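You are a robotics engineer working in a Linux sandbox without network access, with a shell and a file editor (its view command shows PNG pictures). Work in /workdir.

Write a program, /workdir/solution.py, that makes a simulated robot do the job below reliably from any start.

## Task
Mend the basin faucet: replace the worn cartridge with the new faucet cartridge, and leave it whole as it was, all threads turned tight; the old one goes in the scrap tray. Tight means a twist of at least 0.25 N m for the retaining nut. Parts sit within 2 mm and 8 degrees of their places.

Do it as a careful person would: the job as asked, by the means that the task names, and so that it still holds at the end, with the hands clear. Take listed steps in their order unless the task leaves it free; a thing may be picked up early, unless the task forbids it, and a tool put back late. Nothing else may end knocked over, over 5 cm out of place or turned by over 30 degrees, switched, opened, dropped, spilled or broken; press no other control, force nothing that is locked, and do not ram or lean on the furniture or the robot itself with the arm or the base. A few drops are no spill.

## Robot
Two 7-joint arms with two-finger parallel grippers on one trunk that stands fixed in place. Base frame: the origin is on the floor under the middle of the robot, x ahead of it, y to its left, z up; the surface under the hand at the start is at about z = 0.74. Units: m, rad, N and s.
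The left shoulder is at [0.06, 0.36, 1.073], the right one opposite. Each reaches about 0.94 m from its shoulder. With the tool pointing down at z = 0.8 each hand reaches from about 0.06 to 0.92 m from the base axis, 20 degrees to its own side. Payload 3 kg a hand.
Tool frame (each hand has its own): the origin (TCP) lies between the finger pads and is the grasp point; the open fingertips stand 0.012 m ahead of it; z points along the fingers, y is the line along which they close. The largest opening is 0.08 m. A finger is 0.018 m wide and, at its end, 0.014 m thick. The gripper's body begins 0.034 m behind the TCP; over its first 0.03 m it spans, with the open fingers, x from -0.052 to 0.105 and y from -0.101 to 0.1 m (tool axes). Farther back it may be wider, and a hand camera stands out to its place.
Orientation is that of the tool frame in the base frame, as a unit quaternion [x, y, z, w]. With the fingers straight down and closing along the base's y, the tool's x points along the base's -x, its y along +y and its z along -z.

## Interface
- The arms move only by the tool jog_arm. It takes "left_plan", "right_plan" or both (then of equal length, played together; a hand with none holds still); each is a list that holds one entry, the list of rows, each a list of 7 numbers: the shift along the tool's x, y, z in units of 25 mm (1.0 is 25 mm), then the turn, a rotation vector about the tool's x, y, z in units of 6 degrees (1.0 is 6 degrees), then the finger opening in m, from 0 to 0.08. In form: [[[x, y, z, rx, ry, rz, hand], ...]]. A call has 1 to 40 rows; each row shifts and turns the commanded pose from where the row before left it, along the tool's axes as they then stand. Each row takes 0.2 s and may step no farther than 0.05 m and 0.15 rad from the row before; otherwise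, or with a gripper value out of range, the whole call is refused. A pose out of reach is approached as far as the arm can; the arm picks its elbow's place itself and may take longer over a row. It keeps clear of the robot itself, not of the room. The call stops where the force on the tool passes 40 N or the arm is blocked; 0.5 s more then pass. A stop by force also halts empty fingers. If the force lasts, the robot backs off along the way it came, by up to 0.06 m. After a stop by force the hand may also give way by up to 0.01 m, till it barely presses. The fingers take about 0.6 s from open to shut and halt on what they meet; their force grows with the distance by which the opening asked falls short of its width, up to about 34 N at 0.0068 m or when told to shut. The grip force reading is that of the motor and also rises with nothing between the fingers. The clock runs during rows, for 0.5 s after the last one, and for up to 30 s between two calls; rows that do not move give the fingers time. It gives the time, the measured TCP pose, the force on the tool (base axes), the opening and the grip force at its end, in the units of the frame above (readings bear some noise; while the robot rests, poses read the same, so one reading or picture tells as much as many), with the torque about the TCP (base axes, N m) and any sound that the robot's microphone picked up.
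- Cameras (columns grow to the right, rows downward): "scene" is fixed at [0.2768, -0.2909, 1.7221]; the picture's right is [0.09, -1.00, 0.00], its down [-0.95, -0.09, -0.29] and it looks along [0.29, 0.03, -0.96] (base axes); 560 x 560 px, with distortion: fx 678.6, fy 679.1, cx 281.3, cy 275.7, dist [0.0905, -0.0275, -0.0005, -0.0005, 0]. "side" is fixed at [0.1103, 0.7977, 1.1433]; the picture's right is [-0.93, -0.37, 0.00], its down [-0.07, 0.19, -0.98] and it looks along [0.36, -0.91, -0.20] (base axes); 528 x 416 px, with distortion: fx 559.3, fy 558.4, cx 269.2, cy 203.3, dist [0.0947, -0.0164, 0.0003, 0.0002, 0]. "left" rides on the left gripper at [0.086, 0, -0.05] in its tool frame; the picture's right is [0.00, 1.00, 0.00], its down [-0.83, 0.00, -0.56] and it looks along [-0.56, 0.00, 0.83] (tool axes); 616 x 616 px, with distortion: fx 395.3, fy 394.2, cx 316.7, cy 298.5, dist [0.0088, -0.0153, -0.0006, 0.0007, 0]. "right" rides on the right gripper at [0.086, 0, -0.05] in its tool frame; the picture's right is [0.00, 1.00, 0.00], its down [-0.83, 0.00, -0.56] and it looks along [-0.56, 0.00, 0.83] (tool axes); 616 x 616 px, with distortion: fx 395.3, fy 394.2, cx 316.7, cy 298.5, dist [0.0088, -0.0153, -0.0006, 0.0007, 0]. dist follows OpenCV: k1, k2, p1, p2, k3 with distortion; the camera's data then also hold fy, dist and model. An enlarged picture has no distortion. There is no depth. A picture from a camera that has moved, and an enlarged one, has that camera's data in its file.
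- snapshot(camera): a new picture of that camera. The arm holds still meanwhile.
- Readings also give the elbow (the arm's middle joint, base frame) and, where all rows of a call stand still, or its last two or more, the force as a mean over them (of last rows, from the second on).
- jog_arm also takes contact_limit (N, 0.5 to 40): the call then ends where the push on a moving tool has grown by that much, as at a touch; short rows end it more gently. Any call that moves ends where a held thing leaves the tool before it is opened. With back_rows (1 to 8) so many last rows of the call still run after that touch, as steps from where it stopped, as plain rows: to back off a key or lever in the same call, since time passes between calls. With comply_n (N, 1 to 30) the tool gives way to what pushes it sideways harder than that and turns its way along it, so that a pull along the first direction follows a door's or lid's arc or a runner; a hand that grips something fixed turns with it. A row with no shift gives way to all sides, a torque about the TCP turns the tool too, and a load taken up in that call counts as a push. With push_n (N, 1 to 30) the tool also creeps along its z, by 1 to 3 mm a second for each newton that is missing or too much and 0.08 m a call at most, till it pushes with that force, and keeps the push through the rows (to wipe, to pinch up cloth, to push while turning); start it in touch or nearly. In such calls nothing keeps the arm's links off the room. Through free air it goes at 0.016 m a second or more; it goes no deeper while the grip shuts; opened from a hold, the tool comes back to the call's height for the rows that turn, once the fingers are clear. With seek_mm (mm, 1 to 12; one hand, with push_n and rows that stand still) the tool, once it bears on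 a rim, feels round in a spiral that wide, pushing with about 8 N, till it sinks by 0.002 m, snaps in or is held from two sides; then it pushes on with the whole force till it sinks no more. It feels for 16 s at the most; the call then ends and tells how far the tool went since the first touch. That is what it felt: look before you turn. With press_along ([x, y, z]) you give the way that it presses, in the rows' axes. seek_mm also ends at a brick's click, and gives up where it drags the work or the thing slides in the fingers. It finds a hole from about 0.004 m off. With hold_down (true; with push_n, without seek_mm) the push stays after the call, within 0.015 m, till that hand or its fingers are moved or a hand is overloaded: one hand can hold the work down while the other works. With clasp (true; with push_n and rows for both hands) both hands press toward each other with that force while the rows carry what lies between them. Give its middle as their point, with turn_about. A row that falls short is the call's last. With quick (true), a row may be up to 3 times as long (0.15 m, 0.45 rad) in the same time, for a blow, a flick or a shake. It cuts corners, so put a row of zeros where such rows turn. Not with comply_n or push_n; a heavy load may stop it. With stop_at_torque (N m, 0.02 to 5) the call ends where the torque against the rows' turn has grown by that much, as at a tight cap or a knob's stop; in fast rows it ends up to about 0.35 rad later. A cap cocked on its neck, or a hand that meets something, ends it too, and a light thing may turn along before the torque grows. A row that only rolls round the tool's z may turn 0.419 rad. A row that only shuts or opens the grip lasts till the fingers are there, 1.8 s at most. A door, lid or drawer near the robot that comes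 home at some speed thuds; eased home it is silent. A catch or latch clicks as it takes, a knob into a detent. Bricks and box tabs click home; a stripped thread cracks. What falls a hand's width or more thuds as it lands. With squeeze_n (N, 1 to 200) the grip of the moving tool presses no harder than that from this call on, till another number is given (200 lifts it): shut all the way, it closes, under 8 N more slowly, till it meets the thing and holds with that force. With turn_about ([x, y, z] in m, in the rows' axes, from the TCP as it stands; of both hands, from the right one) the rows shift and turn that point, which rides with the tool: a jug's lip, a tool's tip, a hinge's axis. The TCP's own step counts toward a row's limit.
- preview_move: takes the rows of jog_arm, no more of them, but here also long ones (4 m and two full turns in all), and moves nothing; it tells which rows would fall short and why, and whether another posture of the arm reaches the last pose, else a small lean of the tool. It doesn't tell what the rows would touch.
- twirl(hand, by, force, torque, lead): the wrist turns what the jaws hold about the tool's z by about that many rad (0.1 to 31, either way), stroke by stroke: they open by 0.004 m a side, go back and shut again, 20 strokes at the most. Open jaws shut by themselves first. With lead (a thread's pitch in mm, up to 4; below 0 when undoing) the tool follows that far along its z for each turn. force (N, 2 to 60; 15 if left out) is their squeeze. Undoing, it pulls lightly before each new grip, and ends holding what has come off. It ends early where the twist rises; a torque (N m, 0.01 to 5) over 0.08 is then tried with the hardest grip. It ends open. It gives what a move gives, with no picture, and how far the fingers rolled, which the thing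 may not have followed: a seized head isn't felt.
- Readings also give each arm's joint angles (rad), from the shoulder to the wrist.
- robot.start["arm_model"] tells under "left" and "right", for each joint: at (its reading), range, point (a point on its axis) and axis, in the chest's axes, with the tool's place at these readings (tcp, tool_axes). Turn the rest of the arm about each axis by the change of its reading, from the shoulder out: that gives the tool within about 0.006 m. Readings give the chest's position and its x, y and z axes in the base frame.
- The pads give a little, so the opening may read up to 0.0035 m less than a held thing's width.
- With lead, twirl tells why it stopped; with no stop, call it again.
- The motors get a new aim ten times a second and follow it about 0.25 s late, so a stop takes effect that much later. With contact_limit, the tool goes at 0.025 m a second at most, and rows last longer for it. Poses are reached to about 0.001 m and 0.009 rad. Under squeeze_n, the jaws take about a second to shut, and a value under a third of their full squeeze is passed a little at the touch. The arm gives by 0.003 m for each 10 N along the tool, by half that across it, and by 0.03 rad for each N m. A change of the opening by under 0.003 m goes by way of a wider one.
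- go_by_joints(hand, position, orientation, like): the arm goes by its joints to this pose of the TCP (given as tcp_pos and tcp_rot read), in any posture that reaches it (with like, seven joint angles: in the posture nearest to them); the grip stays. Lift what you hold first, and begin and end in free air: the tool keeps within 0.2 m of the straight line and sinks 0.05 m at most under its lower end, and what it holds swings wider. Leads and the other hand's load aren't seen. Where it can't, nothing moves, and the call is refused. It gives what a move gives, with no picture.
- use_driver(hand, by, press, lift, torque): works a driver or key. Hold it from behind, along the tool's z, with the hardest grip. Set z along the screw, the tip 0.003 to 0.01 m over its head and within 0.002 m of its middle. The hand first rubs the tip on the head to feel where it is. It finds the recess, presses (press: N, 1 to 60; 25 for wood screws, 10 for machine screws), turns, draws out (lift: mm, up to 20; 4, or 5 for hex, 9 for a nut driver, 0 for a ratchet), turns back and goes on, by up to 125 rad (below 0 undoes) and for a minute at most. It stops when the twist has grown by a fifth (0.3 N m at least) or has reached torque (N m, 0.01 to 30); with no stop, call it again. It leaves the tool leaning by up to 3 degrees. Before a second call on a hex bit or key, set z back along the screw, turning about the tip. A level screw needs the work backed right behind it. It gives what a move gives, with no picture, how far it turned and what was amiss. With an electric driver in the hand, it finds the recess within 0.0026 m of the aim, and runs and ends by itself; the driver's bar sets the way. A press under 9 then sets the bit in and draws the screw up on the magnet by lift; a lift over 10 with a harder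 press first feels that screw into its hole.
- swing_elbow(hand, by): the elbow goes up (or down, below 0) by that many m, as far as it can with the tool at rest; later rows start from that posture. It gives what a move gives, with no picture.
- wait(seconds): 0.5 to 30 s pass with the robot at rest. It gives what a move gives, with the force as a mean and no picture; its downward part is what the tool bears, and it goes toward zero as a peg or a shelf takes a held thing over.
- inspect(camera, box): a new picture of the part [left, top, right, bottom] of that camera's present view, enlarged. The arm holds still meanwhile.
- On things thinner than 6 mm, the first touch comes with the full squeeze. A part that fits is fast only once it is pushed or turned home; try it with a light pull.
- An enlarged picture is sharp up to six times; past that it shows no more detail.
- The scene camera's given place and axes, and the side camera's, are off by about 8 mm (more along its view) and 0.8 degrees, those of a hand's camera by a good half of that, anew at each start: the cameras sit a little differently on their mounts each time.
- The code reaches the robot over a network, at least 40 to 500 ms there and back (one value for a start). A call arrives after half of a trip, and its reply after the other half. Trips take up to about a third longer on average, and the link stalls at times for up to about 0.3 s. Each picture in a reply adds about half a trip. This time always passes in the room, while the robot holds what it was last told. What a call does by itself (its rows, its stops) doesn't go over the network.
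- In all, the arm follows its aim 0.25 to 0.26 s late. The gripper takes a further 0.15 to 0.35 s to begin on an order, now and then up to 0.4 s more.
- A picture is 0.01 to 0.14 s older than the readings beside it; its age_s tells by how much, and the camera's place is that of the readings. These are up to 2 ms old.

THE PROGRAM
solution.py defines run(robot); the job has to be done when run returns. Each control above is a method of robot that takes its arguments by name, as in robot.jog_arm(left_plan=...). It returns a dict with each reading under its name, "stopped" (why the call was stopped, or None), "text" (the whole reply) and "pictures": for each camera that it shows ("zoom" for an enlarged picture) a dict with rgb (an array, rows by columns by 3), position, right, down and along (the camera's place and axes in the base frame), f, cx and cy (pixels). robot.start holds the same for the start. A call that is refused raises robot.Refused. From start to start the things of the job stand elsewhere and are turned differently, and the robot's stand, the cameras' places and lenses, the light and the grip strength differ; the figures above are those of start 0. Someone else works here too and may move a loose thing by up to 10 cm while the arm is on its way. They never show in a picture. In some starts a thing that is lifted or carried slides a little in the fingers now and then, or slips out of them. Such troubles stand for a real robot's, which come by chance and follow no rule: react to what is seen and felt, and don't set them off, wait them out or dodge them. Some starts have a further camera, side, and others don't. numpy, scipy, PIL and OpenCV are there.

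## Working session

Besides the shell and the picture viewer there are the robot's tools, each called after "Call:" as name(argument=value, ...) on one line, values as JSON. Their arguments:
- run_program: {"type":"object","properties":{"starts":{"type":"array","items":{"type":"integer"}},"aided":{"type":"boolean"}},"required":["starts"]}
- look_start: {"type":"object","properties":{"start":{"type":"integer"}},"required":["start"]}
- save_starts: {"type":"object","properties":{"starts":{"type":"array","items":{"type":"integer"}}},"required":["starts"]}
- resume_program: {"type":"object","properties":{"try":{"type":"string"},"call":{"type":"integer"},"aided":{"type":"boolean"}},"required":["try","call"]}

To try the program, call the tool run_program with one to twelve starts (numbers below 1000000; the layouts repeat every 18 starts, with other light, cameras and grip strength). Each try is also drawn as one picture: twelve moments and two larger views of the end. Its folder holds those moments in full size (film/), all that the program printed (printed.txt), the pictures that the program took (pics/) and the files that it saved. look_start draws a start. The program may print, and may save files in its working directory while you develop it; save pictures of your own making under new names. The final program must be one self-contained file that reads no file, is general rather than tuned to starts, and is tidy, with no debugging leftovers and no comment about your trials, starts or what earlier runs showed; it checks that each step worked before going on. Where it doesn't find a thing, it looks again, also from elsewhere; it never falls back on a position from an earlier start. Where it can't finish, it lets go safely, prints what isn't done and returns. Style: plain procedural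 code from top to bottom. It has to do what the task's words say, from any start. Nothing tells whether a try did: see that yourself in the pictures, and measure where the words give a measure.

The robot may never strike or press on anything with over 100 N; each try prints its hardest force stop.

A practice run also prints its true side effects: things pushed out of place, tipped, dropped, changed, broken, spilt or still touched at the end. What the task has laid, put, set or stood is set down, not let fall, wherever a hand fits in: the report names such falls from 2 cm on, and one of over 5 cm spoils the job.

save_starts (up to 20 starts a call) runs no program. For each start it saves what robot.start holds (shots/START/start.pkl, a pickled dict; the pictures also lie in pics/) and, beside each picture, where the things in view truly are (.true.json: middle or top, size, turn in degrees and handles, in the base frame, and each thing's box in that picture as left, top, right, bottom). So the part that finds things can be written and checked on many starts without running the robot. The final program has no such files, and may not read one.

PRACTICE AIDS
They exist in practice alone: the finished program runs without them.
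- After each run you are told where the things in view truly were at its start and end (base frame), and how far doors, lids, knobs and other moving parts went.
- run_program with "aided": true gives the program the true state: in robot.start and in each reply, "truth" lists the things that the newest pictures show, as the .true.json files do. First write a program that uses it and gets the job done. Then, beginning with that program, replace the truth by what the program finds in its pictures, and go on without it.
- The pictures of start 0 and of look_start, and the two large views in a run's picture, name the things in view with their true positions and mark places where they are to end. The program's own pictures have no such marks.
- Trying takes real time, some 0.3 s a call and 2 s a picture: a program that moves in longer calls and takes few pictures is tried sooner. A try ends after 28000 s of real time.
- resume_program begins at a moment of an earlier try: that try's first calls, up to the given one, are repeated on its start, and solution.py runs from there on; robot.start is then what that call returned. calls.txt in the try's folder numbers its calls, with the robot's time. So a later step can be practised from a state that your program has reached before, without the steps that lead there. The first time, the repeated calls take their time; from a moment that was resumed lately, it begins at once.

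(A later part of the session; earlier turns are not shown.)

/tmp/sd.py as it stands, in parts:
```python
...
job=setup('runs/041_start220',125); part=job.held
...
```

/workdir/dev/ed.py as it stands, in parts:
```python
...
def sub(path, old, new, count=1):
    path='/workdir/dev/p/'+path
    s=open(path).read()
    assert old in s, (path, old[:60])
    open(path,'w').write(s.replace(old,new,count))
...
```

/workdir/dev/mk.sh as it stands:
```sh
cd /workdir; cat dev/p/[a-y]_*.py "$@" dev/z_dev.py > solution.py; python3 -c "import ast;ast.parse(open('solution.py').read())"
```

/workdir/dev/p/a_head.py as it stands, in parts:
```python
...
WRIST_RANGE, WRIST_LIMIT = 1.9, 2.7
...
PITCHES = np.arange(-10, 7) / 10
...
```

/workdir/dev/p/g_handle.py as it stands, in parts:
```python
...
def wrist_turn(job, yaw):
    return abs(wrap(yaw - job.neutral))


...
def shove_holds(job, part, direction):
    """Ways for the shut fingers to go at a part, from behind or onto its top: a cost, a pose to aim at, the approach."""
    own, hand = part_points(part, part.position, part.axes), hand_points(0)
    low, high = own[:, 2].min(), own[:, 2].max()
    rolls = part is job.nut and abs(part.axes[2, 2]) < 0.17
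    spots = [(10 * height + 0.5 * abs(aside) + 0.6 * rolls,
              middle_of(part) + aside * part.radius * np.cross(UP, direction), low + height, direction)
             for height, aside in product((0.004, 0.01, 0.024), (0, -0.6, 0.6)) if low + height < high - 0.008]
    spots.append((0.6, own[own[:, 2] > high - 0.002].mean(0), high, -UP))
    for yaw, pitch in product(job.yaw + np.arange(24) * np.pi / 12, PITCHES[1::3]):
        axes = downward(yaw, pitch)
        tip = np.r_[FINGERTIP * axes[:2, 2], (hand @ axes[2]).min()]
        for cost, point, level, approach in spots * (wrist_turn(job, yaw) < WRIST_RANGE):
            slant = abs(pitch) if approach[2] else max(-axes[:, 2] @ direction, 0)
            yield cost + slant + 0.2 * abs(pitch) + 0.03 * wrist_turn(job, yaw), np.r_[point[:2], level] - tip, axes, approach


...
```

```bash
cd /workdir && cat dev/p/h_job.py dev/t_shove.py dev/z_dev.py dev/ed.py dev/odd.sh
```

```text
# ---------------------------------------------------------------- the nut's thread

def stroke(job, sense, step, **options):
    """Grips the nut and turns it; gives how far the hand turned and why it stopped."""
    before = tool_pose(job)[1]
    stopped = jog(job, [[0] * 7] * (not job.held) + roll_rows(sense * STROKE, step, 0), **options)
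    job.held, job.opening = None, 0
    return abs(turn_between(before, tool_pose(job)[1])[2]), stopped


def swing_back(job, sense, rise):
    """Opens the fingers and takes them round to the start of the next stroke."""
    job.opening, axes = job.nut.width + 0.012, downward(stroke_start(job, sense))
    jog(job, [[0] * 6 + [job.opening]] + roll_rows(turn_between(job.aim_axes, axes)[2], 0.3, job.opening))
    settle(job, job.faucet.position + UP * (NUT_SEAT + job.nut.hold + rise), axes)


def undo_nut(job):
    """Unscrews the nut till it follows a pull. Near the thread's end, where it may stick, it is turned gently."""
    rise = job.nut.position[2] - job.table - NUT_SEAT
    for _ in range(20):
        angle, _ = stroke(job, -1, 0.135, stop_at_torque=0.3) if rise > THREAD_LENGTH - 0.001 else stroke(job, -1, 0.3)
        rise = min(rise + angle / (2 * np.pi) * THREAD_PITCH, max(rise, THREAD_LENGTH))
        if rise > THREAD_LENGTH - 0.0005 and grips(job, job.nut.width):
            before = tool_pose(job)[0]
            shift(job, 0.009 * UP, step=0.0012, contact_limit=15)
            if tool_pose(job)[0][2] > before[2] + 0.006:
                return
        swing_back(job, -1, rise)
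    raise GiveUp("the nut would not come off")


def do_up_nut(job):
    """Screws the held nut down till a fresh grip can't turn it farther; tells whether it got so tight."""
    rise, resisted = THREAD_LENGTH, False
    for count in range(20):
        angle, stopped = stroke(job, 1, 0.135, stop_at_torque=TIGHT, **({} if count else {"push_n": 5}))
        rise = max(rise - angle / (2 * np.pi) * THREAD_PITCH, 0)
        tight = resisted and "torque" in (stopped or "") and angle < 0.3
        resisted = "torque" in (stopped or "")
        if tight:
            break
        swing_back(job, 1, rise)
    set_fingers(job, job.nut.width + FINGER_ROOM)
    shift(job, 0.03 * UP, step=0.01)
    job.nut.position = job.faucet.position + UP * (NUT_SEAT + rise)
    return tight


# ---------------------------------------------------------------- putting a part on the faucet

def lower_into_place(job, lenient):
    """Lowers the held part onto its seat. Where it catches, it is raised a little and tried beside."""
    part = job.held
    seat_point = job.faucet.position + UP * part.seat
    for count, nudge in enumerate(NUDGES):
        if count % 3 == 0:
            axes = fitting_axes(job, part, job.in_hand[1])
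            if axes is None:
                return False
            if count and not lift(job):
                return False
            sits_well = carry(job, seat_point - axes @ job.in_hand[0], axes) \
                and job.in_hand[0][2] < part.hold + part.spare + 0.005
            if not sits_well and not lenient:
                return False
        axes = fitting_axes(job, part, job.in_hand[1])
        if axes is None:
            return False
        goal = seat_point + axes @ (np.r_[nudge, 0] - job.in_hand[0] * [1, 0, 1])
        settle(job, np.r_[goal[:2], job.aim[2]], axes)
        lower_to(job, goal[2] - 0.003, force=3.5, step=0.0016)
        if tool_pose(job)[0][2] - goal[2] < part.slack:
            return True
        shift(job, 0.004 * UP, step=0.002)
    return False


def press_lever_home(job):
    """Presses the held lever onto the stem; tells whether it then withstands a light pull."""
    shift(job, -0.008 * UP, step=0.001, contact_limit=14)
    fast = bool(shift(job, 0.005 * UP, step=0.0006, contact_limit=2.5))
    shift(job, -0.012 * UP, step=0.001, contact_limit=14)
    return fast


def put_on_faucet(job):
    part = job.held
    job.fast = False
    job.fittings += 1
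    if not grips(job, part.width) or not lower_into_place(job, lenient=job.fittings > 2):
        (park if lift(job) else release)(job)
    elif part is job.nut:
        job.fast = do_up_nut(job)
    else:
        job.fast = part is job.new or press_lever_home(job)
        release(job)


# ---------------------------------------------------------------- the job

def locate(job, part):
    """Finds a part that the hand has just let go of or lost. One that escaped a grip may lean on something."""
    last_seen = np.r_[part.position[:2], job.table], part.axes
    if not (over_faucet(job, part) and find_on_faucet(job, part)):
        part.position, part.axes = last_seen
        find(job, part)
        if len(job.failed_grips) == 2 and part is not job.lever:
            find_perched(job, part, middle_of(part) + 0.03 * UP)


def bring(job, part, put, arrived):
    """Takes a part and puts it somewhere, then looks where it is; again till it has arrived."""
    job.failed_grips, job.tried_places, job.fittings, job.fast = [], [], 0, False
    for _ in range(20):
        try:
            if (take_from_faucet if on_axis(job, part) else take_loose)(job, part):
                (put if lift(job) else release)(job)
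        except Slipped:
            job.held = None
            part.position, part.axes = held_pose(job)
            set_fingers(job, min(job.opening + SQUEEZE + FINGER_ROOM, 0.08))
            shift(job, 0.02 * UP, step=0.01, contact_limit=12)
        locate(job, part)
        if arrived(job, part):
            return
    raise GiveUp("the " + part.name + " could not be brought to its place")


def is_parked(job, part):
    return part.position[2] < job.table + 0.03 and not in_tray(job, part.position) \
        and tilt_of(part.axes) < 0.1 + LEAN_ON_HANDLE * (part is job.lever)


def is_scrapped(job, part):
    return part.position[2] < job.table + 0.03 and in_tray(job, middle_of(part))


def is_fitted(job, part):
    fitted = job.fast and on_axis(job, part) and abs(part.position[2] - job.table - part.seat) < 0.0016 \
        and (part is not job.lever or abs(wrap(back_yaw(part.axes) - job.yaw)) < 0.12)
    if fitted:
        seat(job, part)
    return fitted


def look_over_the_work(job):
    find_faucet(job)
    views = measure_faucet(job) + survey(job)
    learn_table_colour(job, views[-2:])
    map_table(job, views)
    for view, item in product(views[-2:], (job.new, job.tray)):
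        spot(job, item, view)
    for item in (job.tray, job.new):
        find(job, item)
        views.append(look(job))
    map_table(job, views)


def mend_faucet(job):
    look_over_the_work(job)
    for part in (job.lever, job.nut):
        bring(job, part, park, is_parked)
        job.to_do.pop(0)
    find(job, job.tray)
    bring(job, job.old, put_in_tray, is_scrapped)
    job.to_do.pop(0)
    for part in (job.new, job.nut, job.lever):
        find(job, part)
        bring(job, part, put_on_faucet, is_fitted)
        job.to_do.pop(0)


def stand_clear(job):
    """Sets down what the hand may still hold, opens it and takes it away."""
    troubles = GiveUp, Slipped, job.robot.Refused
    with suppress(*troubles):
        if job.held and lift(job):
            park(job)
    with suppress(*troubles):
        if job.held:
            lower_to(job, job.table, force=5, step=0.004)
    job.held = None
    with suppress(*troubles):
        set_fingers(job, 0.08)
        fly(job, (np.r_[job.aim[:2], max(job.aim[2], job.table + 0.28)], job.aim_axes))


def run(robot):
    job = SimpleNamespace(robot=robot, last=robot.start, mount=np.zeros(6), table=0.74, held=None, to_do=[
        "take the lever off", "take the nut off", "put the worn cartridge in the scrap tray",
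        "put the new cartridge in", "screw the nut tight", "press the lever on"])
    make_things(job)
    use_hand(job, "right")
    try:
        mend_faucet(job)
    except (GiveUp, Slipped, robot.Refused) as why:
        print("Stopped:", repr(why))
        print("Not done:", "; ".join(job.to_do))
    stand_clear(job)
"""offline: plans shoves for parts placed near the spout"""
exec(open('/workdir/dev/ds.py').read())
import time
S,J=load_run('runs/053_start286'); s=[x for x in S if x.i>=128 and x.cam==J['hand']][0]; job=job_of(J,s); job.held=None
job.robot.start=pickle.load(open('shots/300/start.pkl','rb'))
reachable=wrist_has_room
F=job.faucet; loc=lambda p:((p-F.position)@F.axes*1000).round().astype(int).tolist()
print([(p.name,loc(p.position)) for p in job.parts])
cases=[('new',(75,-40),1,24),('new',(78,-33),1,6),('new',(95,0),1,0),('new',(68,24),1,113),('new',(70,5),1,90),('new',(85,0),1,45),('new',(62,50),1,-80),('nut',(70,44),0,0),('nut',(70,10),0,0),('nut',(83,50),1,0),('lever',(73,-28),1,57),('new',(-70,-225),1,0)]
for name,(x,y),st,yaw in cases[int(sys.argv[1]):int(sys.argv[2])]:
    part=[p for p in job.parts if name in p.name][0]; keep=part.position,part.axes
    part.position,part.axes=resting_poses(job,part,F.position+F.axes@[x/1000,y/1000,0],part.stances[st],1,job.yaw+np.radians(yaw))[0]
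    job.failed_grips=[];job.tried_places=[]
    print(name,'middle',loc(middle_of(part)),'axis',(part.axes[:,2]@F.axes).round(2))
    for k in range(4):
        t=time.time(); g=choose_grip(job,part); t1=time.time()-t
        if g: print('   grip cost %.2f way %d (%.0f s)'%(g.cost,g.way.any(),t1)); break
        t=time.time()
        try: start,axes,ap,way=choose_shove(job,part)
        except GiveUp: print('   GIVEUP %.0f s'%(time.time()-t)); break
        print('   shove from',loc(start),'yaw %.0f pitch %.0f'%(np.degrees(back_yaw(axes)),np.degrees(np.arcsin(axes[:,2]@heading(back_yaw(axes))))),'TOP'*bool(ap[2]),'way',(way@F.axes*1000).round()[:2],'(%.0f+%.0f s)'%(t1,time.time()-t))
        job.tried_places.append((middle_of(part)+way)[:2]); part.position=part.position+way-0.004*ap*(ap[2]==0)
    part.position,part.axes=keep


import pickle as _pickle, re as _re
JOB, _CALLS, _LINES = [], [], []
np.set_printoptions(linewidth=200, suppress=True)


def LOG(*a):
    _LINES.append("%6.1f #%d " % (_Proxy.t, len(_CALLS)) + " ".join(str(x) for x in a))


class _Proxy:
    t = 0

    def __init__(self, robot):
        self._r, self.start, self.Refused = robot, robot.start, robot.Refused

    def __getattr__(self, name):
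        def call(**kw):
            r = getattr(self._r, name)(**kw)
            rec = dict(r)
            if rec.get("pictures"):
                rec["pictures"] = {c: {**p, "rgb": cv2.imencode(".png", p["rgb"])[1]} for c, p in r["pictures"].items()}
            job = JOB[0] if JOB else None
            state = None
            if job is not None and rec.get("pictures"):
                state = dict(held=job.held and job.held.name, in_hand=getattr(job, "in_hand", None), hand=getattr(job, "hand", None),
                             last={k: v for k, v in job.last.items() if k != "pictures"},
                             things={t.name: (t.position, t.axes) for t in (job.faucet, job.tray, *job.parts)})
            _CALLS.append((name, kw, rec, state))
            _Proxy.t = r.get("time_s", _Proxy.t)
            if "right_elbow" in r and r["right_elbow"][1] < -0.405:
                LOG("ELBOW", r["right_elbow"])
            if "passed its limit" in (r.get("stopped") or ""):
                LOG("FORCE", r["stopped"][:80])
            odd = [l for l in r["text"].split("\n") if _re.search("heard|sound|click|thud|crack|short", l, _re.I)]
            if odd:
                LOG("TEXT", odd)
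            return r
        return call


def _truth(name):
    name = {"lever": "faucet lever", "nut": "retaining nut", "new cartridge": "faucet cartridge"}.get(name, name)
    for n, kw, r, st in _CALLS[::-1][:3]:
        for t in r.get("truth") or []:
            if t["name"] == name and "centre" in t and r.get("pictures"):
                axes = turned(UP * np.radians(t["yaw"] - (0 if name == "scrap tray" else 90)))
                off = {"faucet lever": [0.031, 0, 0.0157], "retaining nut": [0, 0, 0.012], "scrap tray": [0, 0, 0.0175]}.get(name, [0.0015, 0, 0.033])
                return np.array(t["centre"]) - axes @ off, axes, t["tilt"]


def _where(job, it):
    if it.position is None:
        return ""
    p, a = held_pose(job) if it is job.held else (it.position, it.axes)
    s = "%s at %s y%.0f t%.0f" % (it.name, ((p - job.faucet.position) @ job.faucet.axes * 1000).round(1), np.degrees(wrap(back_yaw(a) - job.yaw)), np.degrees(tilt_of(a)))
    t = _truth(it.name)
    if t:
        s += " ERR %s y%.1f truetilt %s" % (((p - t[0]) * 1000).round(1), np.degrees(wrap(back_yaw(a) - back_yaw(t[1]))), t[2])
    return s


def _trace(name, show):
    f = globals()[name]

    def g(*a, **k):
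        if not JOB:
            JOB.append(a[0])
        try:
            r = f(*a, **k)
        except Exception as e:
            LOG("!!", name, repr(e))
            raise
        s = show(r, *a, **k)
        if s is not None:
            LOG(name, s)
        return r
    globals()[name] = g


_trace("make_things", lambda r, j: None)
_trace("measure_faucet", lambda r, j: "%s %.2f" % (j.top.round(4), np.degrees(j.yaw)))
_trace("find", lambda r, j, it: _where(j, it))
_trace("find_on_faucet", lambda r, j, it: "%s %s" % (r, _where(j, it)))
_trace("find_perched", lambda r, j, it, *a: "%s %s" % (r, _where(j, it)))
_trace("fit_freely", lambda r, j, s, it, *a: "%.2f" % r[1])
_trace("check_place", lambda r, j, it: "%s %s" % (r, _where(j, it)))
_trace("measure_held", lambda r, j: "%s %s inhand %s" % (r, _where(j, j.held), (j.in_hand[0] * 1000).round(1)))
_pitch = lambda a: np.degrees(np.arcsin(a[:, 2] @ heading(back_yaw(a))))
_trace("choose_shove", lambda r, j, it: "at %s yaw %.0f pitch %.0f way %s %s" % (((r[0] - j.faucet.position) @ j.faucet.axes).round(3), np.degrees(back_yaw(r[1])), _pitch(r[1]), (r[3] @ j.faucet.axes).round(3), "TOP" if r[2][2] else ""))
_trace("choose_grip", lambda r, j, it: "NONE" if not r else "yaw %.0f pitch %.0f way %d cost %.2f" % (np.degrees(back_yaw(r.axes)), _pitch(r.axes), r.way.any(), r.cost))
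_trace("choose_set_down", lambda r, j, *a: "NONE" if not r else "%s yaw %.0f pitch %.0f" % (((r[0] - j.faucet.position) @ j.faucet.axes).round(3), np.degrees(back_yaw(r[1])), _pitch(r[1])))
_trace("take_loose", lambda r, j, it: None if r else "FAILED")
_trace("take_from_faucet", lambda r, j, it: None if r else "FAILED")
_trace("lower_to", lambda r, j, *a, **k: _where(j, j.held) if j.held and k.get("force") == 3.5 else None)
_trace("lower_into_place", lambda r, j, **k: r)
_trace("press_lever_home", lambda r, j: r)
_trace("stroke", lambda r, j, sense, *a, **k: "%.0f %s" % (np.degrees(r[0]), r[1][30:60]) if r[1] else None)
_trace("do_up_nut", lambda r, j: r)
_trace("bring", lambda r, j, it, *a: "DONE " + it.name)
_trace("glide", lambda r, *a: "BUMP " + r[30:110] if r else None)
_trace("set_down", lambda r, *a: None if r else "FAILED")
_trace("measure_lever", lambda r, j: None if r else "FAILED")
_trace("lift", lambda r, *a: None if r else "FAILED")
_run = run


def run(robot):
    try:
        _run(_Proxy(robot))
    except Exception:
        import traceback
        LOG(traceback.format_exc())
        print("CRASH")
    LOG("END")
    open("log.txt", "w").write("\n".join(_LINES) + "\n")
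    _pickle.dump((_CALLS, {k: v for k, v in vars(JOB[0]).items() if k not in ("robot", "last")}), open("calls.pkl", "wb"))
import re
def sub(path, old, new, count=1):
    path='/workdir/dev/p/'+path
    s=open(path).read()
    assert old in s, (path, old[:60])
    open(path,'w').write(s.replace(old,new,count))
def cut(path, name, new=""):
    path='/workdir/dev/p/'+path
    s=open(path).read()
    m=re.search(r'^def %s\(.*?(?=^def |^# ------|\Z)'%name, s, re.S|re.M)
    assert m, name
    new=new.strip("\n")+"\n" if new else ""
    tail = "\n\n" if m.end()<len(s) and new else ""
    out=s[:m.start()]+new+tail+s[m.end():]
    open(path,'w').write(out.rstrip("\n")+"\n")
for d in "$@"; do echo "== $d $(tail -1 $d/log.txt)"; grep -E "!!|FAILED|BUMP|FORCE|False|TEXT|Trace|DROP|LANDED|way 1|choose_shove|NONE" $d/log.txt | grep -vE "heard: (pop|snap)|out of reach|would fall short|measure_held False lever|TEXT \['heard: thud" | sed 's/ cartridge//; s/choose_//; s/  */ /g; s/\[ /[/g; s/^ *[0-9.]* //' | cut -c1-120; cat $d/printed.txt; done
```

```bash
cd /workdir && cat dev/p/f_find.py
```

```text
# ---------------------------------------------------------------- fitting a shape to a picture

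def depth_inside(view, solids, pixels):
    """By how many pixels each pixel lies inside the outline of the solids."""
    depth = np.full(len(pixels), -1e4)
    for solid in solids:
        corners = project(view, solid)
        corners = corners[cv2.convexHull(np.float32(corners), returnPoints=False)[:, 0]]
        normals = (np.roll(corners, -1, axis=0) - corners)[:, ::-1] * [-1, 1]
        normals /= np.linalg.norm(normals, axis=1, keepdims=True) + 1e-9
        depth = np.maximum(depth, (pixels @ normals.T - (corners * normals).sum(1)).min(1))
    return depth


def outline_depth(view, item, pose, pixels):
    coloured = item.coloured if abs(pose[1][2, 2]) > 0.5 else item.coloured_lying
    return np.minimum(depth_inside(view, placed(coloured, *pose), pixels),
                      -depth_inside(view, placed(item.pale, *pose), pixels))


def pixels_round(view, item, pose, margin, stride):
    corners = project(view, np.vstack(placed(item.solids, *pose)))
    low, high = np.clip([corners.min(0) - margin, corners.max(0) + margin], -300, 900)
    return lattice(np.arange(low[0], high[0] + 1, stride), np.arange(low[1], high[1] + 1, stride), [0])[:, :2]


def visible(view, pixels):
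    columns, rows = np.clip(pixels, 0, np.array(view.hidden.shape[::-1]) - 1).astype(int).T
    return in_picture(view, pixels) & (view.hidden[rows, columns] == 0)


def edge_points(view, image, item, pose, reach):
    """The sharpest edges of the image within reach of the thing's outline. A mask counts where it falls outward."""
    stride = max(1.0, item.radius * scale_at(view, pose[0]) / 30)
    pixels = pixels_round(view, item, pose, stride, stride)
    depth = outline_depth(view, item, pose, pixels)
    pixels, depth = pixels[np.abs(depth) < stride / 2], depth[np.abs(depth) < stride / 2]
    if len(pixels) == 0:
        return pixels
    inward = np.stack([outline_depth(view, item, pose, pixels + nudge) - depth for nudge in 0.1 * np.eye(2)], 1) / 0.1
    steps = np.linspace(-1, 1, 49) * max(reach * scale_at(view, pose[0]), 2.5)
    lines = pixels[:, None] + (steps - depth[:, None])[..., None] * inward[:, None]
    values = sample(image, lines)
    rise = values[:, 6:] - values[:, :-6]
    rise = np.linalg.norm(rise, axis=2) if image.ndim == 3 else cv2.blur(rise, (5, 1))
    best = rise.argmax(1)
    points = lines[np.arange(len(lines)), best + 3]
    sharp = rise.max(1) > 0.2 * np.percentile(rise.max(1), 80)
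    return points[(best > 0) & (best < rise.shape[1] - 1) & sharp & visible(view, points)]


def moved(item, pose, frame, doubt, x):
    """The pose shifted along the frame's axes and turned about them, by x times each doubt that is not zero."""
    change = np.array(doubt, float)
    change[change > 0] *= x
    pivot, turn = pose[0] + pose[1][:, 2] * max(item.hold, item.middle), turned(frame @ change[3:])
    return pivot + frame @ change[:3] + turn @ (pose[0] - pivot), turn @ pose[1]


def fit_pose(sights, item, pose, frame, doubt, reach):
    """Moves the pose till the thing's outline in each view lies on the edges of its mask, then on those of the picture."""
    def misfit(x, edges, allowance):
        now = moved(item, pose, frame, doubt, x)
        errors = np.concatenate([outline_depth(view, item, now, points) / scale_at(view, pose[0]) for view, points in edges])
        return np.r_[errors / (1 + (errors / allowance) ** 2) ** 0.25 / 0.0002 * np.sqrt(30 / len(errors)), x]

    x = np.zeros(np.count_nonzero(doubt))
    pictures = [(view, cv2.GaussianBlur(np.float32(view.rgb), (0, 0), 0.7)) for view, _ in sights]
    for images, span in ((sights, reach), (sights, reach / 2), (sights, 0.003), (pictures, 0.001), (pictures, 0.0007)):
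        edges = [(view, edge_points(view, image, item, moved(item, pose, frame, doubt, x), span)) for view, image in images]
        if sum(len(points) for _, points in edges) > 20:
            x = least_squares(misfit, x, args=(edges, span / 4), method="lm", max_nfev=60, xtol=1e-3, ftol=1e-3).x
    return moved(item, pose, frame, doubt, x)


def fit_lever(lever, sights, pose, frame, doubt):
    """The lever's pose that gives its dots the marks seen in these views."""
    def misfit(x):
        dots, errors = placed(lever.dots, *moved(lever, pose, frame, doubt, x)), [x]
        for view, marks in sights:
            rims = [project(view, dot) for dot in dots]
            expected = dot_marks(*[(rim.mean(0), np.cov(rim.T, bias=True) / 2) for rim in rims])
            errors.append((expected - marks) / scale_at(view, pose[0]) / DOT_NOISE)
        return np.concatenate(errors)

    fits = [least_squares(misfit, [0, 0, 0, 0, pitch, 0], method="lm") for pitch in (-2, -1, 0, 1, 2)]
    return moved(lever, pose, frame, doubt, min(fits, key=lambda fit: fit.cost).x)


def agreement(view, mask, item, pose, fineness=20):
    """How well the thing in this pose explains the mask, from 0 to 1. It is low too if little of it is in sight."""
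    scale = scale_at(view, pose[0])
    pixels = pixels_round(view, item, pose, 0.008 * scale, max(1, item.radius * scale / fineness))
    depth, shown = outline_depth(view, item, pose, pixels), visible(view, pixels)
    inside, seen = (depth > 0) & shown, (sample(mask, pixels) > 0.5) & shown & (depth > -0.008 * scale)
    return (inside & seen).sum() / max((inside | seen).sum(), item.least_shown * (depth > 0).sum(), 1)


def edge_support(view, item, pose):
    """Of the edges near the thing's outline, the share that lies on it."""
    points = edge_points(view, cv2.GaussianBlur(np.float32(view.rgb), (0, 0), 0.7), item, pose, 0.004)
    return (np.abs(outline_depth(view, item, pose, points)) < 0.0013 * scale_at(view, pose[0])).sum() / max(len(points), 20)


def likeness(view, mask, item, pose):
    """The mask of a colourless thing is blurred by glare, so its edges count too."""
    return agreement(view, mask, item, pose) * (0.65 + 0.45 * edge_support(view, item, pose) if item.colour == "other" else 1)


def best_pose(view, mask, item, poses, fineness=20):
    return max(poses, key=lambda pose: agreement(view, mask, item, pose, fineness))


def best_cover(sights, item, poses, shifts):
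    """Of these poses about one middle, each with any of the shifts, the one that covers most of the masks and least else."""
    middle, play, steps, covers = middle_of(item, poses[0]), 18, np.arange(-60, 61), 0
    for view, mask in sights:
        stride = item.radius * scale_at(view, middle) / 10
        pixels = project(view, middle) + stride * lattice(steps, steps, [0])[:, :2]
        votes = np.float32((2 * sample(mask, pixels) - 1) * visible(view, pixels)).reshape(len(steps), -1)
        inner = pixels.reshape(*votes.shape, 2)[play:-play, play:-play]
        shapes = [outline_depth(view, item, pose, inner.reshape(-1, 2)).reshape(inner.shape[:2]) > 0 for pose in poses]
        places = play + (project(view, middle + shifts) - project(view, middle)) / stride
        covers += np.array([sample(cv2.matchTemplate(votes, np.float32(shape), cv2.TM_CCORR), places) for shape in shapes])
    pose, by = np.unravel_index(covers.argmax(), covers.shape)
    return poses[pose][0] + shifts[by], poses[pose][1]


# ---------------------------------------------------------------- finding things

def screened(job, view, item):
    """The view, knowing what else may hide a thing on the table or, for the colourless lever, be taken for it."""
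    others = [other for other in (job.faucet, job.tray, *job.parts) if other is not item and other.position is not None]
    result = SimpleNamespace(**vars(view))
    result.hidden = view.hidden | shadow(view, [
        solid for other in others
        for solid in placed(other.solids, *(held_pose(job) if other is job.held else (other.position, other.axes)))
        if solid[:, 2].max() > job.table + 0.033 or item is job.lever and other is not job.tray])
    if item is job.lever:
        ground = at_height(view, np.dstack(np.indices(view.hidden.shape)[::-1]), job.table)
        result.hidden |= map_value(job, (job.heights > 0) | (job.edge_distance < 0.008), ground)
    return result


def held_pose(job):
    position, axes = tool_pose(job)
    return position + axes @ job.in_hand[0], axes @ job.in_hand[1]


def in_work_area(job, point):
    """Whether a point is near the faucet and, if behind it where pictures of the parts may stand, on bare table."""
    offset = (point - job.faucet.position) @ job.faucet.axes
    bare = map_value(job, job.heights, point) == 0 and map_value(job, job.edge_distance, point) > 0.02
    return (offset[0] > -0.09 or bare) and np.linalg.norm(offset) < 0.45


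def in_tray(job, point):
    return job.tray.position is not None and \
        (np.abs((point - job.tray.position) @ job.tray.axes)[:2] < [0.068, 0.053]).all()


def resting_poses(job, item, centre, stance, count, first_yaw=0.0):
    """The thing resting in that stance with its middle over that point, turned to so many yaws."""
    on_plate = gap(PLATE[None], [(centre - job.faucet.position) @ job.faucet.axes * [1, 1, 0]]) == 0
    level = job.table + (0 if item is job.tray else PLATE[1, 2] if on_plate else TRAY_FLOOR * in_tray(job, centre))
    centre = np.r_[centre[:2], level + item.middle * stance[2, 2] - (item.points @ stance[2]).min()]
    all_axes = [turned(UP * yaw) @ stance for yaw in first_yaw + np.arange(count) * 2 * np.pi / count]
    return [(centre - item.middle * axes[:, 2], axes) for axes in all_axes]


def middle_of(item, pose=None):
    position, axes = pose or (item.position, item.axes)
    return position + item.middle * axes[:, 2]


def other_end_up(item, pose):
    axes = pose[1] * [1, -1, -1]
    return middle_of(item, pose) - item.middle * axes[:, 2], axes


def bore_edge(view, nut):
    """How strongly an edge runs round in the nut's nearer face, or None if too little of that face shows."""
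    sight = view.position - middle_of(nut)
    facing = sight @ nut.axes[:, 2] / np.linalg.norm(sight)
    rings = np.array([turned_solid((radius, nut.middle * (1 + np.sign(facing)))) for radius in np.linspace(0.017, 0.0245, 16)])
    pixels = project(view, nut.position + rings @ nut.axes.T)
    shown = visible(view, pixels[0]) & visible(view, pixels[-1])
    if abs(facing) < 0.35 or shown.mean() < 0.4:
        return None
    values = np.log(sample(cv2.GaussianBlur(np.float32(view.rgb[..., 0]), (0, 0), 1), pixels[:, shown]) + 10)
    return np.median(np.abs(values[3:] - values[:-3]).max(0))


def note_pose(job, view, item, pose):
    """Notes where a thing is. The nut is taken to have the same end up as before, unless the view shows the other."""
    reverse = item is job.nut and pose[1][:, 2] @ item.axes[:, 2] < 0
    item.position, item.axes = other_end_up(item, pose) if reverse else pose
    edge = bore_edge(view, item) if item is job.nut else None
    if edge is not None and (edge > BORE_EDGE) == ((view.position - middle_of(item)) @ item.axes[:, 2] > 0):
        item.position, item.axes = other_end_up(item, (item.position, item.axes))


def candidates(job, view, mask, item):
    """The middles of the mask's patches that are near the faucet and of about the thing's size."""
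    blobs = cv2.morphologyEx(np.uint8((mask > 0.5) & (view.hidden == 0)), cv2.MORPH_OPEN, np.ones((3, 3)))
    _, _, stats, middles = cv2.connectedComponentsWithStats(blobs)
    return [centre for centre, area in zip(at_height(view, middles, job.table + item.middle)[1:], stats[1:, cv2.CC_STAT_AREA])
            if 0.25 < area / np.pi / (item.radius * scale_at(view, centre)) ** 2 < 4 and in_work_area(job, centre)]


def fit_stance(job, view, mask, item, centre, stance):
    """The pose near the centre in which the thing, resting in that stance, fits the view best."""
    doubt, steps = [0.03, 0.03, 0, 0, 0, 0.3], np.arange(-18, 19) * item.radius / 10
    pose = best_cover([(view, mask)], item, resting_poses(job, item, centre, stance, 60), lattice(steps, steps, [0]))
    pose = fit_pose([(view, mask)], item, pose, np.eye(3), doubt, 0.4 * item.radius)
    poses = resting_poses(job, item, middle_of(item, pose), stance, 36, yaw_of((pose[1] @ stance.T)[:, 0]))
    return fit_pose([(view, mask)], item, best_pose(view, mask, item, poses, 40), np.eye(3), doubt, 0.25 * item.radius)


def spot(job, item, view):
    """Notes where the view shows the thing on the table; tells whether it does."""
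    if item is job.lever and spot_dots(job, view):
        return True
    view, mask = screened(job, view, item), shade(job, view, item.colour)
    best = LIKENESS, None
    for centre, stance in product(candidates(job, view, mask, item), item.stances):
        if best[0] < 1:
            pose = fit_stance(job, view, mask, item, centre, stance)
            as_before = item.position is not None and np.linalg.norm((middle_of(item, pose) - middle_of(item))[:2]) < 0.02
            score = likeness(view, mask, item, pose) - 0.05 * (stance is not item.stances[0]) + 0.12 * as_before
            if score > best[0] and stands_free(job, view, item, pose):
                best = score, pose
    if best[1]:
        note_pose(job, view, item, best[1])
    return bool(best[1])


def stands_free(job, view, item, pose):
    """Whether the thing is clear of the faucet's body and the ground shows round it, unlike round a printed picture."""
    if np.linalg.norm((part_points(item, *pose) - job.faucet.position)[:, :2], axis=1).min() < 0.024:
        return False
    scale = scale_at(view, pose[0])
    pixels = pixels_round(view, item, pose, 0.025 * scale, 4)
    depth = depth_inside(view, placed(item.solids, *pose), pixels) / scale
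    pixels = pixels[(depth < -0.003) & (depth > -0.025) & visible(view, pixels)]
    return len(pixels) > 0 and sample(shade(job, view, "other"), pixels).mean() < 0.85


def sight_dots(job, near, within):
    """An enlarged view of the lever's dots with their marks, in a list; it is empty if none show near that point."""
    view = look(job)
    scale = scale_at(view, near)
    for marks in dot_pairs(view, scale)[:4]:
        offset = (marks[:2] - project(view, near)) / scale
        if np.linalg.norm(offset) < within:
            point = near + offset @ view.axes[:2]
            close = corrected(enlarge(job, job.hand, view, point, 0.02), job.mount)
            for close_marks in dot_pairs(close, scale_at(close, point)):
                if are_dots(close_marks, scale_at(close, point)):
                    return [(close, close_marks)]
    return []


def lever_from_dots(view, marks, level, lean=0.0):
    """The pose of the lever if its dots show so at that level and it leans so far toward its handle."""
    red, blue = at_height(view, dot_pixels(marks), level)
    axes = Rotation.from_euler("ZY", [yaw_of(red - blue) + np.pi / 2, lean]).as_matrix()
    return (red + blue) / 2 - HUB_HEIGHT * axes[:, 2], axes


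def shows_dots(lever):
    return tilt_of(lever.axes) < 1.2


def top_of(pose):
    return pose[0] + HUB_HEIGHT * pose[1][:, 2]


def measure_lever(job):
    """Looks at the lever from above and at a slant, and notes how it stands or leans; tells whether it is there."""
    lever, sights = job.lever, []
    top = top_of((lever.position, lever.axes))
    overlook(job, top, top[2] - job.table + 0.15)
    sights += sight_dots(job, top, 0.045)
    if not sights:
        return False
    pose = lever_from_dots(*sights[0], top[2])
    yaw = job.neutral + np.clip(wrap(back_yaw(pose[1]) - job.neutral), -WRIST_RANGE, WRIST_RANGE)
    travel(job, top_of(pose) + 0.04 * UP, downward(yaw))
    sights += sight_dots(job, top_of(pose), 0.04)
    lever.position, lever.axes = fit_lever(lever, sights, pose, pose[1], [0.03, 0.03, 0.03, 0.2, 0.5, 0.5])
    for lean in (0, LEAN_ON_HANDLE):
        pose = lever_from_dots(*sights[-1], top_of((lever.position, lever.axes))[2], lean)
        if (np.abs(turn_between(pose[1], lever.axes))[:2] < [0.17, 0.07]).all():
            lever.position, lever.axes = pose
    return True


def spot_dots(job, view):
    """Notes an upright lever where its dots show in the view and again in an enlarged one; tells whether they do."""
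    level = job.table + HUB_HEIGHT
    for marks in dot_pairs(view, scale_at(view, at_height(view, view.centre, level)))[:6]:
        pose = lever_from_dots(view, marks, level)
        if in_work_area(job, pose[0]) and sight_dots(job, top_of(pose), 0.005):
            job.lever.position, job.lever.axes = pose
            return True
    return False


def overlook(job, point, height):
    """Brings the camera straight over the point."""
    heights, points = height_map(job, 0.012), hand_points(0.08)
    now = yaw_of(-job.aim_axes[:, 0])
    options = []
    for yaw in wrist_yaws(job, np.radians(20)):
        axes = downward(yaw, -0.35)
        position = np.r_[point[:2], job.table + height] - axes @ CAMERA_PLACE
        cost = 0.01 * abs(wrap(yaw - now)) + 0.015 * (yaw - job.neutral) ** 2
        options.append((cost - min(clearance(job, heights, points, position, axes), 0.06), position, axes))
    job.opening = 0.08
    travel(job, *min(options, key=lambda option: option[0])[1:])


def find(job, item):
    """Looks for a thing on the table, first where it was and then from other places, and measures it from above."""
    front, glimpses = job.faucet.position - 0.12 * heading(job.yaw), []
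    points = [front + offset for offset in (0, -0.2 * job.outward, 0.1 * job.outward,
                                            0.13 * heading(job.yaw) - 0.2 * job.outward, 0.15 * heading(job.yaw))]
    if item.position is not None:
        points.insert(0, middle_of(item))
    for index, point in enumerate(points):
        overlook(job, point, 0.33 if index else 0.26)
        for _ in range(3):
            view = look(job)
            if not spot(job, item, view):
                glimpses += candidates(job, view, shade(job, view, item.colour), item)
                break
            under_spout = gap(UNDER_SPOUT, [(middle_of(item) - job.faucet.position) @ job.faucet.axes]) < 0.012
            if under_spout or np.linalg.norm((middle_of(item) - point)[:2]) < 0.012:
                if item is job.lever and shows_dots(item) and not under_spout and measure_lever(job):
                    return
                close = look(job, middle_of(item), 0.11 if item is job.lever else 2.5 * item.radius)
                if spot(job, item, close):
                    return
                break
            point = middle_of(item)
            overlook(job, point, 0.26)
    while glimpses and item is not job.lever and item is not job.tray:
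        point = min(glimpses, key=lambda glimpse: np.linalg.norm(glimpse - job.faucet.position))
        if np.linalg.norm(point - job.faucet.position) < 0.3 and find_perched(job, item, point + 0.05 * UP):
            return
        glimpses = [glimpse for glimpse in glimpses if np.linalg.norm(glimpse - point) > 0.06]
    raise GiveUp("the " + item.name + " was not found")


def check_place(job, item):
    """Measures a thing again from near by, if enough of it is in sight; tells whether it may still be there."""
    pose = item.position, item.axes
    if item is job.lever:
        view = screened(job, look(job), item)
        if not shows_dots(item) or not visible(view, project(view, [top_of(pose)])).all():
            return True
        sights = sight_dots(job, top_of(pose), 0.01)
        if sights:
            item.position, item.axes = fit_lever(item, sights, pose, np.eye(3), [0.005, 0.005, 1e-4, 1e-3, 1e-3, 0.1])
        return bool(sights)
    view = look(job) if over_faucet(job, item) else screened(job, look(job), item)
    pixels = pixels_round(view, item, pose, 0, 3)
    if visible(view, pixels[outline_depth(view, item, pose, pixels) > 0]).mean() < 0.45:
        return True
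    mask = shade(job, view, item.colour)
    pose = fit_pose([(view, mask)], item, pose, np.eye(3), [0.005, 0.005, 0, 0, 0, 0], 0.005)
    there = agreement(view, mask, item, pose) > LIKENESS
    if there:
        note_pose(job, view, item, pose)
    return there


def over_faucet(job, part):
    return np.linalg.norm((part.position - job.faucet.position)[:2]) < 0.07 and part.position[2] > job.table + 0.06


def on_axis(job, part):
    return over_faucet(job, part) and np.linalg.norm((part.position - job.faucet.position)[:2]) < 0.008 \
        and tilt_of(part.axes) < 0.12


def find_on_axis(job, part):
    """Looks whether the nut or a cartridge is on the faucet's axis, and notes how high."""
    job.opening = 0.08
    travel(job, part.position + UP * (part.hold + 0.06), downward(job.yaw))
    view = look(job, middle_of(part), 0.055)
    mask = shade(job, view, part.colour)
    poses = [(part.position + UP * rise, part.axes) for rise in np.arange(0, 0.031, 0.003)]
    pose = fit_pose([(view, mask)], part, best_pose(view, mask, part, poses), np.eye(3), [0.0005, 0.0005, 0.01, 0, 0, 0], 0.004)
    part.position, part.axes = pose
    return agreement(view, mask, part, pose) > LIKENESS


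def find_on_faucet(job, part):
    """Looks whether the part is on the faucet, and notes how it sits."""
    seat(job, part)
    if part is job.lever:
        return measure_lever(job) and over_faucet(job, part)
    if job.fast and find_on_axis(job, part):
        return True
    return find_perched(job, part, job.faucet.position + 0.11 * UP) and over_faucet(job, part)


def fit_freely(job, sights, part, point):
    """The pose near the point that fits several views best, at any height and tilt, and how well it does."""
    def posed(middle, all_axes):
        return [(middle - part.middle * axes[:, 2], axes) for axes in all_axes]

    across, heights, steps = np.arange(-0.072, 0.073, 0.004), np.arange(0, 0.17, 0.004), np.arange(-10, 11) * 0.002
    space = lattice(point[0] + across, point[1] + across, job.table + heights)
    inside = np.min([sample(mask, project(view, space)) * visible(view, project(view, space)) for view, mask in sights], 0)
    middle = space[gaussian_filter(inside.reshape(len(across), len(across), -1), 150 * part.radius).argmax()]
    leans = [turned(tilt * heading(yaw)) for tilt in np.linspace(0, np.pi / (2 if part is job.nut else 1), 11)
             for yaw in np.linspace(0, 2 * np.pi, 1 + int(20 * np.sin(tilt)), endpoint=False)]
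    for _ in range(2):
        pose = best_cover(sights, part, posed(middle, leans), lattice(steps, steps, steps))
        middle = middle_of(part, pose)
    pose = fit_pose(sights, part, pose, pose[1], [0.01, 0.01, 0.01, 0.3, 0.3, 0], 0.005)
    spins = [pose[1] @ turned(UP * spin) for spin in np.arange(36) * np.pi / 18]
    pose = max(posed(middle_of(part, pose), spins), key=lambda pose: sum(agreement(*sight, part, pose, 40) for sight in sights))
    pose = fit_pose(sights, part, pose, pose[1], [0.005, 0.005, 0.005, 0.1, 0.1, 0.3], 0.004)
    return pose, np.mean([agreement(*sight, part, pose) for sight in sights])


def open_sight(job, view, part):
    """The view and the part's mask in it. Where something may stand before the part, its absence tells nothing."""
    mask = shade(job, view, part.colour)
    view.hidden |= screened(job, view, part).hidden & cv2.dilate(np.uint8(mask < 0.5), np.ones((5, 5)))
    return view, mask


def find_perched(job, part, point):
    """Looks from three sides for a part that rests on something near that point; tells whether it is there."""
    sights = []
    job.opening = 0.08
    for turn in (0, -1.2, 1.2):
        travel(job, point + 0.1 * UP, downward(job.neutral + turn))
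        sights.append(open_sight(job, look(job, point, 0.075), part))
    pose, score = fit_freely(job, sights, part, point)
    if score > 0.7:
        note_pose(job, sights[0][0], part, pose)
    return score > 0.7


def measure_held(job):
    """Measures how the part sits in the fingers now; tells whether it could."""
    part, (position, axes), pose = job.held, tool_pose(job), held_pose(job)
    if part is job.lever:
        sights = shows_dots(part) and sight_dots(job, top_of(pose), 0.04)
        if not sights:
            return False
        pose = fit_lever(part, sights, pose, axes, [0.001, 0.001, 0.008, 0.01, 0.5, 0.05])
    else:
        view = look(job)
        mask = shade(job, view, part.colour)
        poses = [(pose[0] - UP * slide, pose[1]) for slide in np.arange(-0.012, 0.018, 0.002)]
        pose = fit_pose([(view, mask)], part, best_pose(view, mask, part, poses), axes,
                        [0.0005, 0.001, 0.01, 0, 0.02, 0], 0.004)
        if agreement(view, mask, part, pose) < 0.75:
            return False
    job.in_hand = axes.T @ (pose[0] - position), axes.T @ pose[1]
    return True
```

```bash
cd /workdir && python - <<'E'
exec(open('dev/ed.py').read())
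sub('g_handle.py','''    for yaw, pitch in product(job.yaw + np.arange(24) * np.pi / 12, PITCHES[1::3]):
''','''    yaws = [yaw for yaw in job.yaw + np.arange(24) * np.pi / 12 if wrist_turn(job, yaw) < WRIST_RANGE]
    for yaw, pitch in product(yaws, PITCHES[1::3]):
''')
sub('g_handle.py','in spots * (wrist_turn(job, yaw) < WRIST_RANGE):','in spots:')
E
sh dev/mk.sh; (python dev/t_shove.py 0 6 >/tmp/o1 2>&1 & python dev/t_shove.py 6 12 >/tmp/o2 2>&1; wait); cat /tmp/o1 /tmp/o2
```

```text
[('lever', [72, 87, 0]), ('nut', [150, 64, 0]), ('worn cartridge', [16, -189, 4]), ('new cartridge', [173, -125, 0])]
new middle [75, -40, 17] axis [0.91 0.41 0.  ]
   shove from [78, -43, 55] yaw -75 pitch 17 TOP way [  42. -102.] (6+16 s)
   grip cost 1.15 way 0 (0 s)
new middle [78, -33, 17] axis [0.99 0.1  0.  ]
   shove from [81, -36, 55] yaw -75 pitch 17 TOP way [  42. -102.] (4+10 s)
   grip cost 1.15 way 0 (0 s)
new middle [95, 0, 17] axis [1. 0. 0.]
   grip cost 3.02 way 1 (2 s)
new middle [68, 24, 17] axis [-0.39  0.92  0.  ]
   shove from [51, 70, 38] yaw 75 pitch 17  way [  8. -18.] (1+16 s)
   shove from [91, 57, 25] yaw -90 pitch -34  way [ -8. -18.] (1+38 s)
   shove from [42, -25, 39] yaw 90 pitch -52  way [80. -0.] (4+31 s)
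   grip cost 2.46 way 1 (1 s)
new middle [70, 5, 17] axis [-0.  1.  0.]
   shove from [70, 50, 39] yaw -90 pitch -34  way [  0. -20.] (2+29 s)
   shove from [70, 49, 25] yaw -90 pitch -34  way [  0. -20.] (3+33 s)
   shove from [71, -28, 57] yaw -75 pitch 17 TOP way [ 78. -78.] (3+12 s)
   grip cost 1.19 way 0 (0 s)
new middle [85, 0, 17] axis [0.71 0.71 0.  ]
   shove from [85, 45, 25] yaw -90 pitch -34  way [  0. -20.] (3+20 s)
   shove from [38, -25, 39] yaw 90 pitch -52  way [80. -0.] (3+29 s)
   grip cost 2.09 way 0 (1 s)
[('lever', [72, 87, 0]), ('nut', [150, 64, 0]), ('worn cartridge', [16, -189, 4]), ('new cartridge', [173, -125, 0])]
new middle [62, 50, 17] axis [ 0.17 -0.98  0.  ]
   shove from [28, 84, 36] yaw 90 pitch 0  way [ 14. -14.] (2+9 s)
   shove from [40, 42, 38] yaw 90 pitch 17  way [20. -0.] (1+18 s)
   grip cost 3.00 way 1 (1 s)
nut middle [70, 44, 12] axis [0. 0. 1.]
   shove from [71, 47, 43] yaw 75 pitch 17 TOP way [102.  42.] (27+8 s)
   grip cost 0.04 way 0 (0 s)
nut middle [70, 10, 12] axis [0. 0. 1.]
   shove from [70, 54, 25] yaw -90 pitch -34  way [  0. -20.] (22+31 s)
   shove from [74, -50, 25] yaw -75 pitch 34  way [ 8. 18.] (22+45 s)
   shove from [61, 52, 25] yaw -90 pitch -34  way [  8. -18.] (15+34 s)
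   shove from [112, -43, 19] yaw 90 pitch -34  way [-14.  14.] (16+43 s)
nut middle [83, 50, 27] axis [1. 0. 0.]
   grip cost 2.05 way 0 (1 s)
lever middle [73, -28, 21] axis [-0.84  0.54  0.  ]
   shove from [33, -35, 39] yaw 90 pitch -34  way [110.  -0.] (1+4 s)
   grip cost 2.27 way 0 (0 s)
new middle [-70, -225, 17] axis [1. 0. 0.]
   grip cost 1.36 way 0 (0 s)
```

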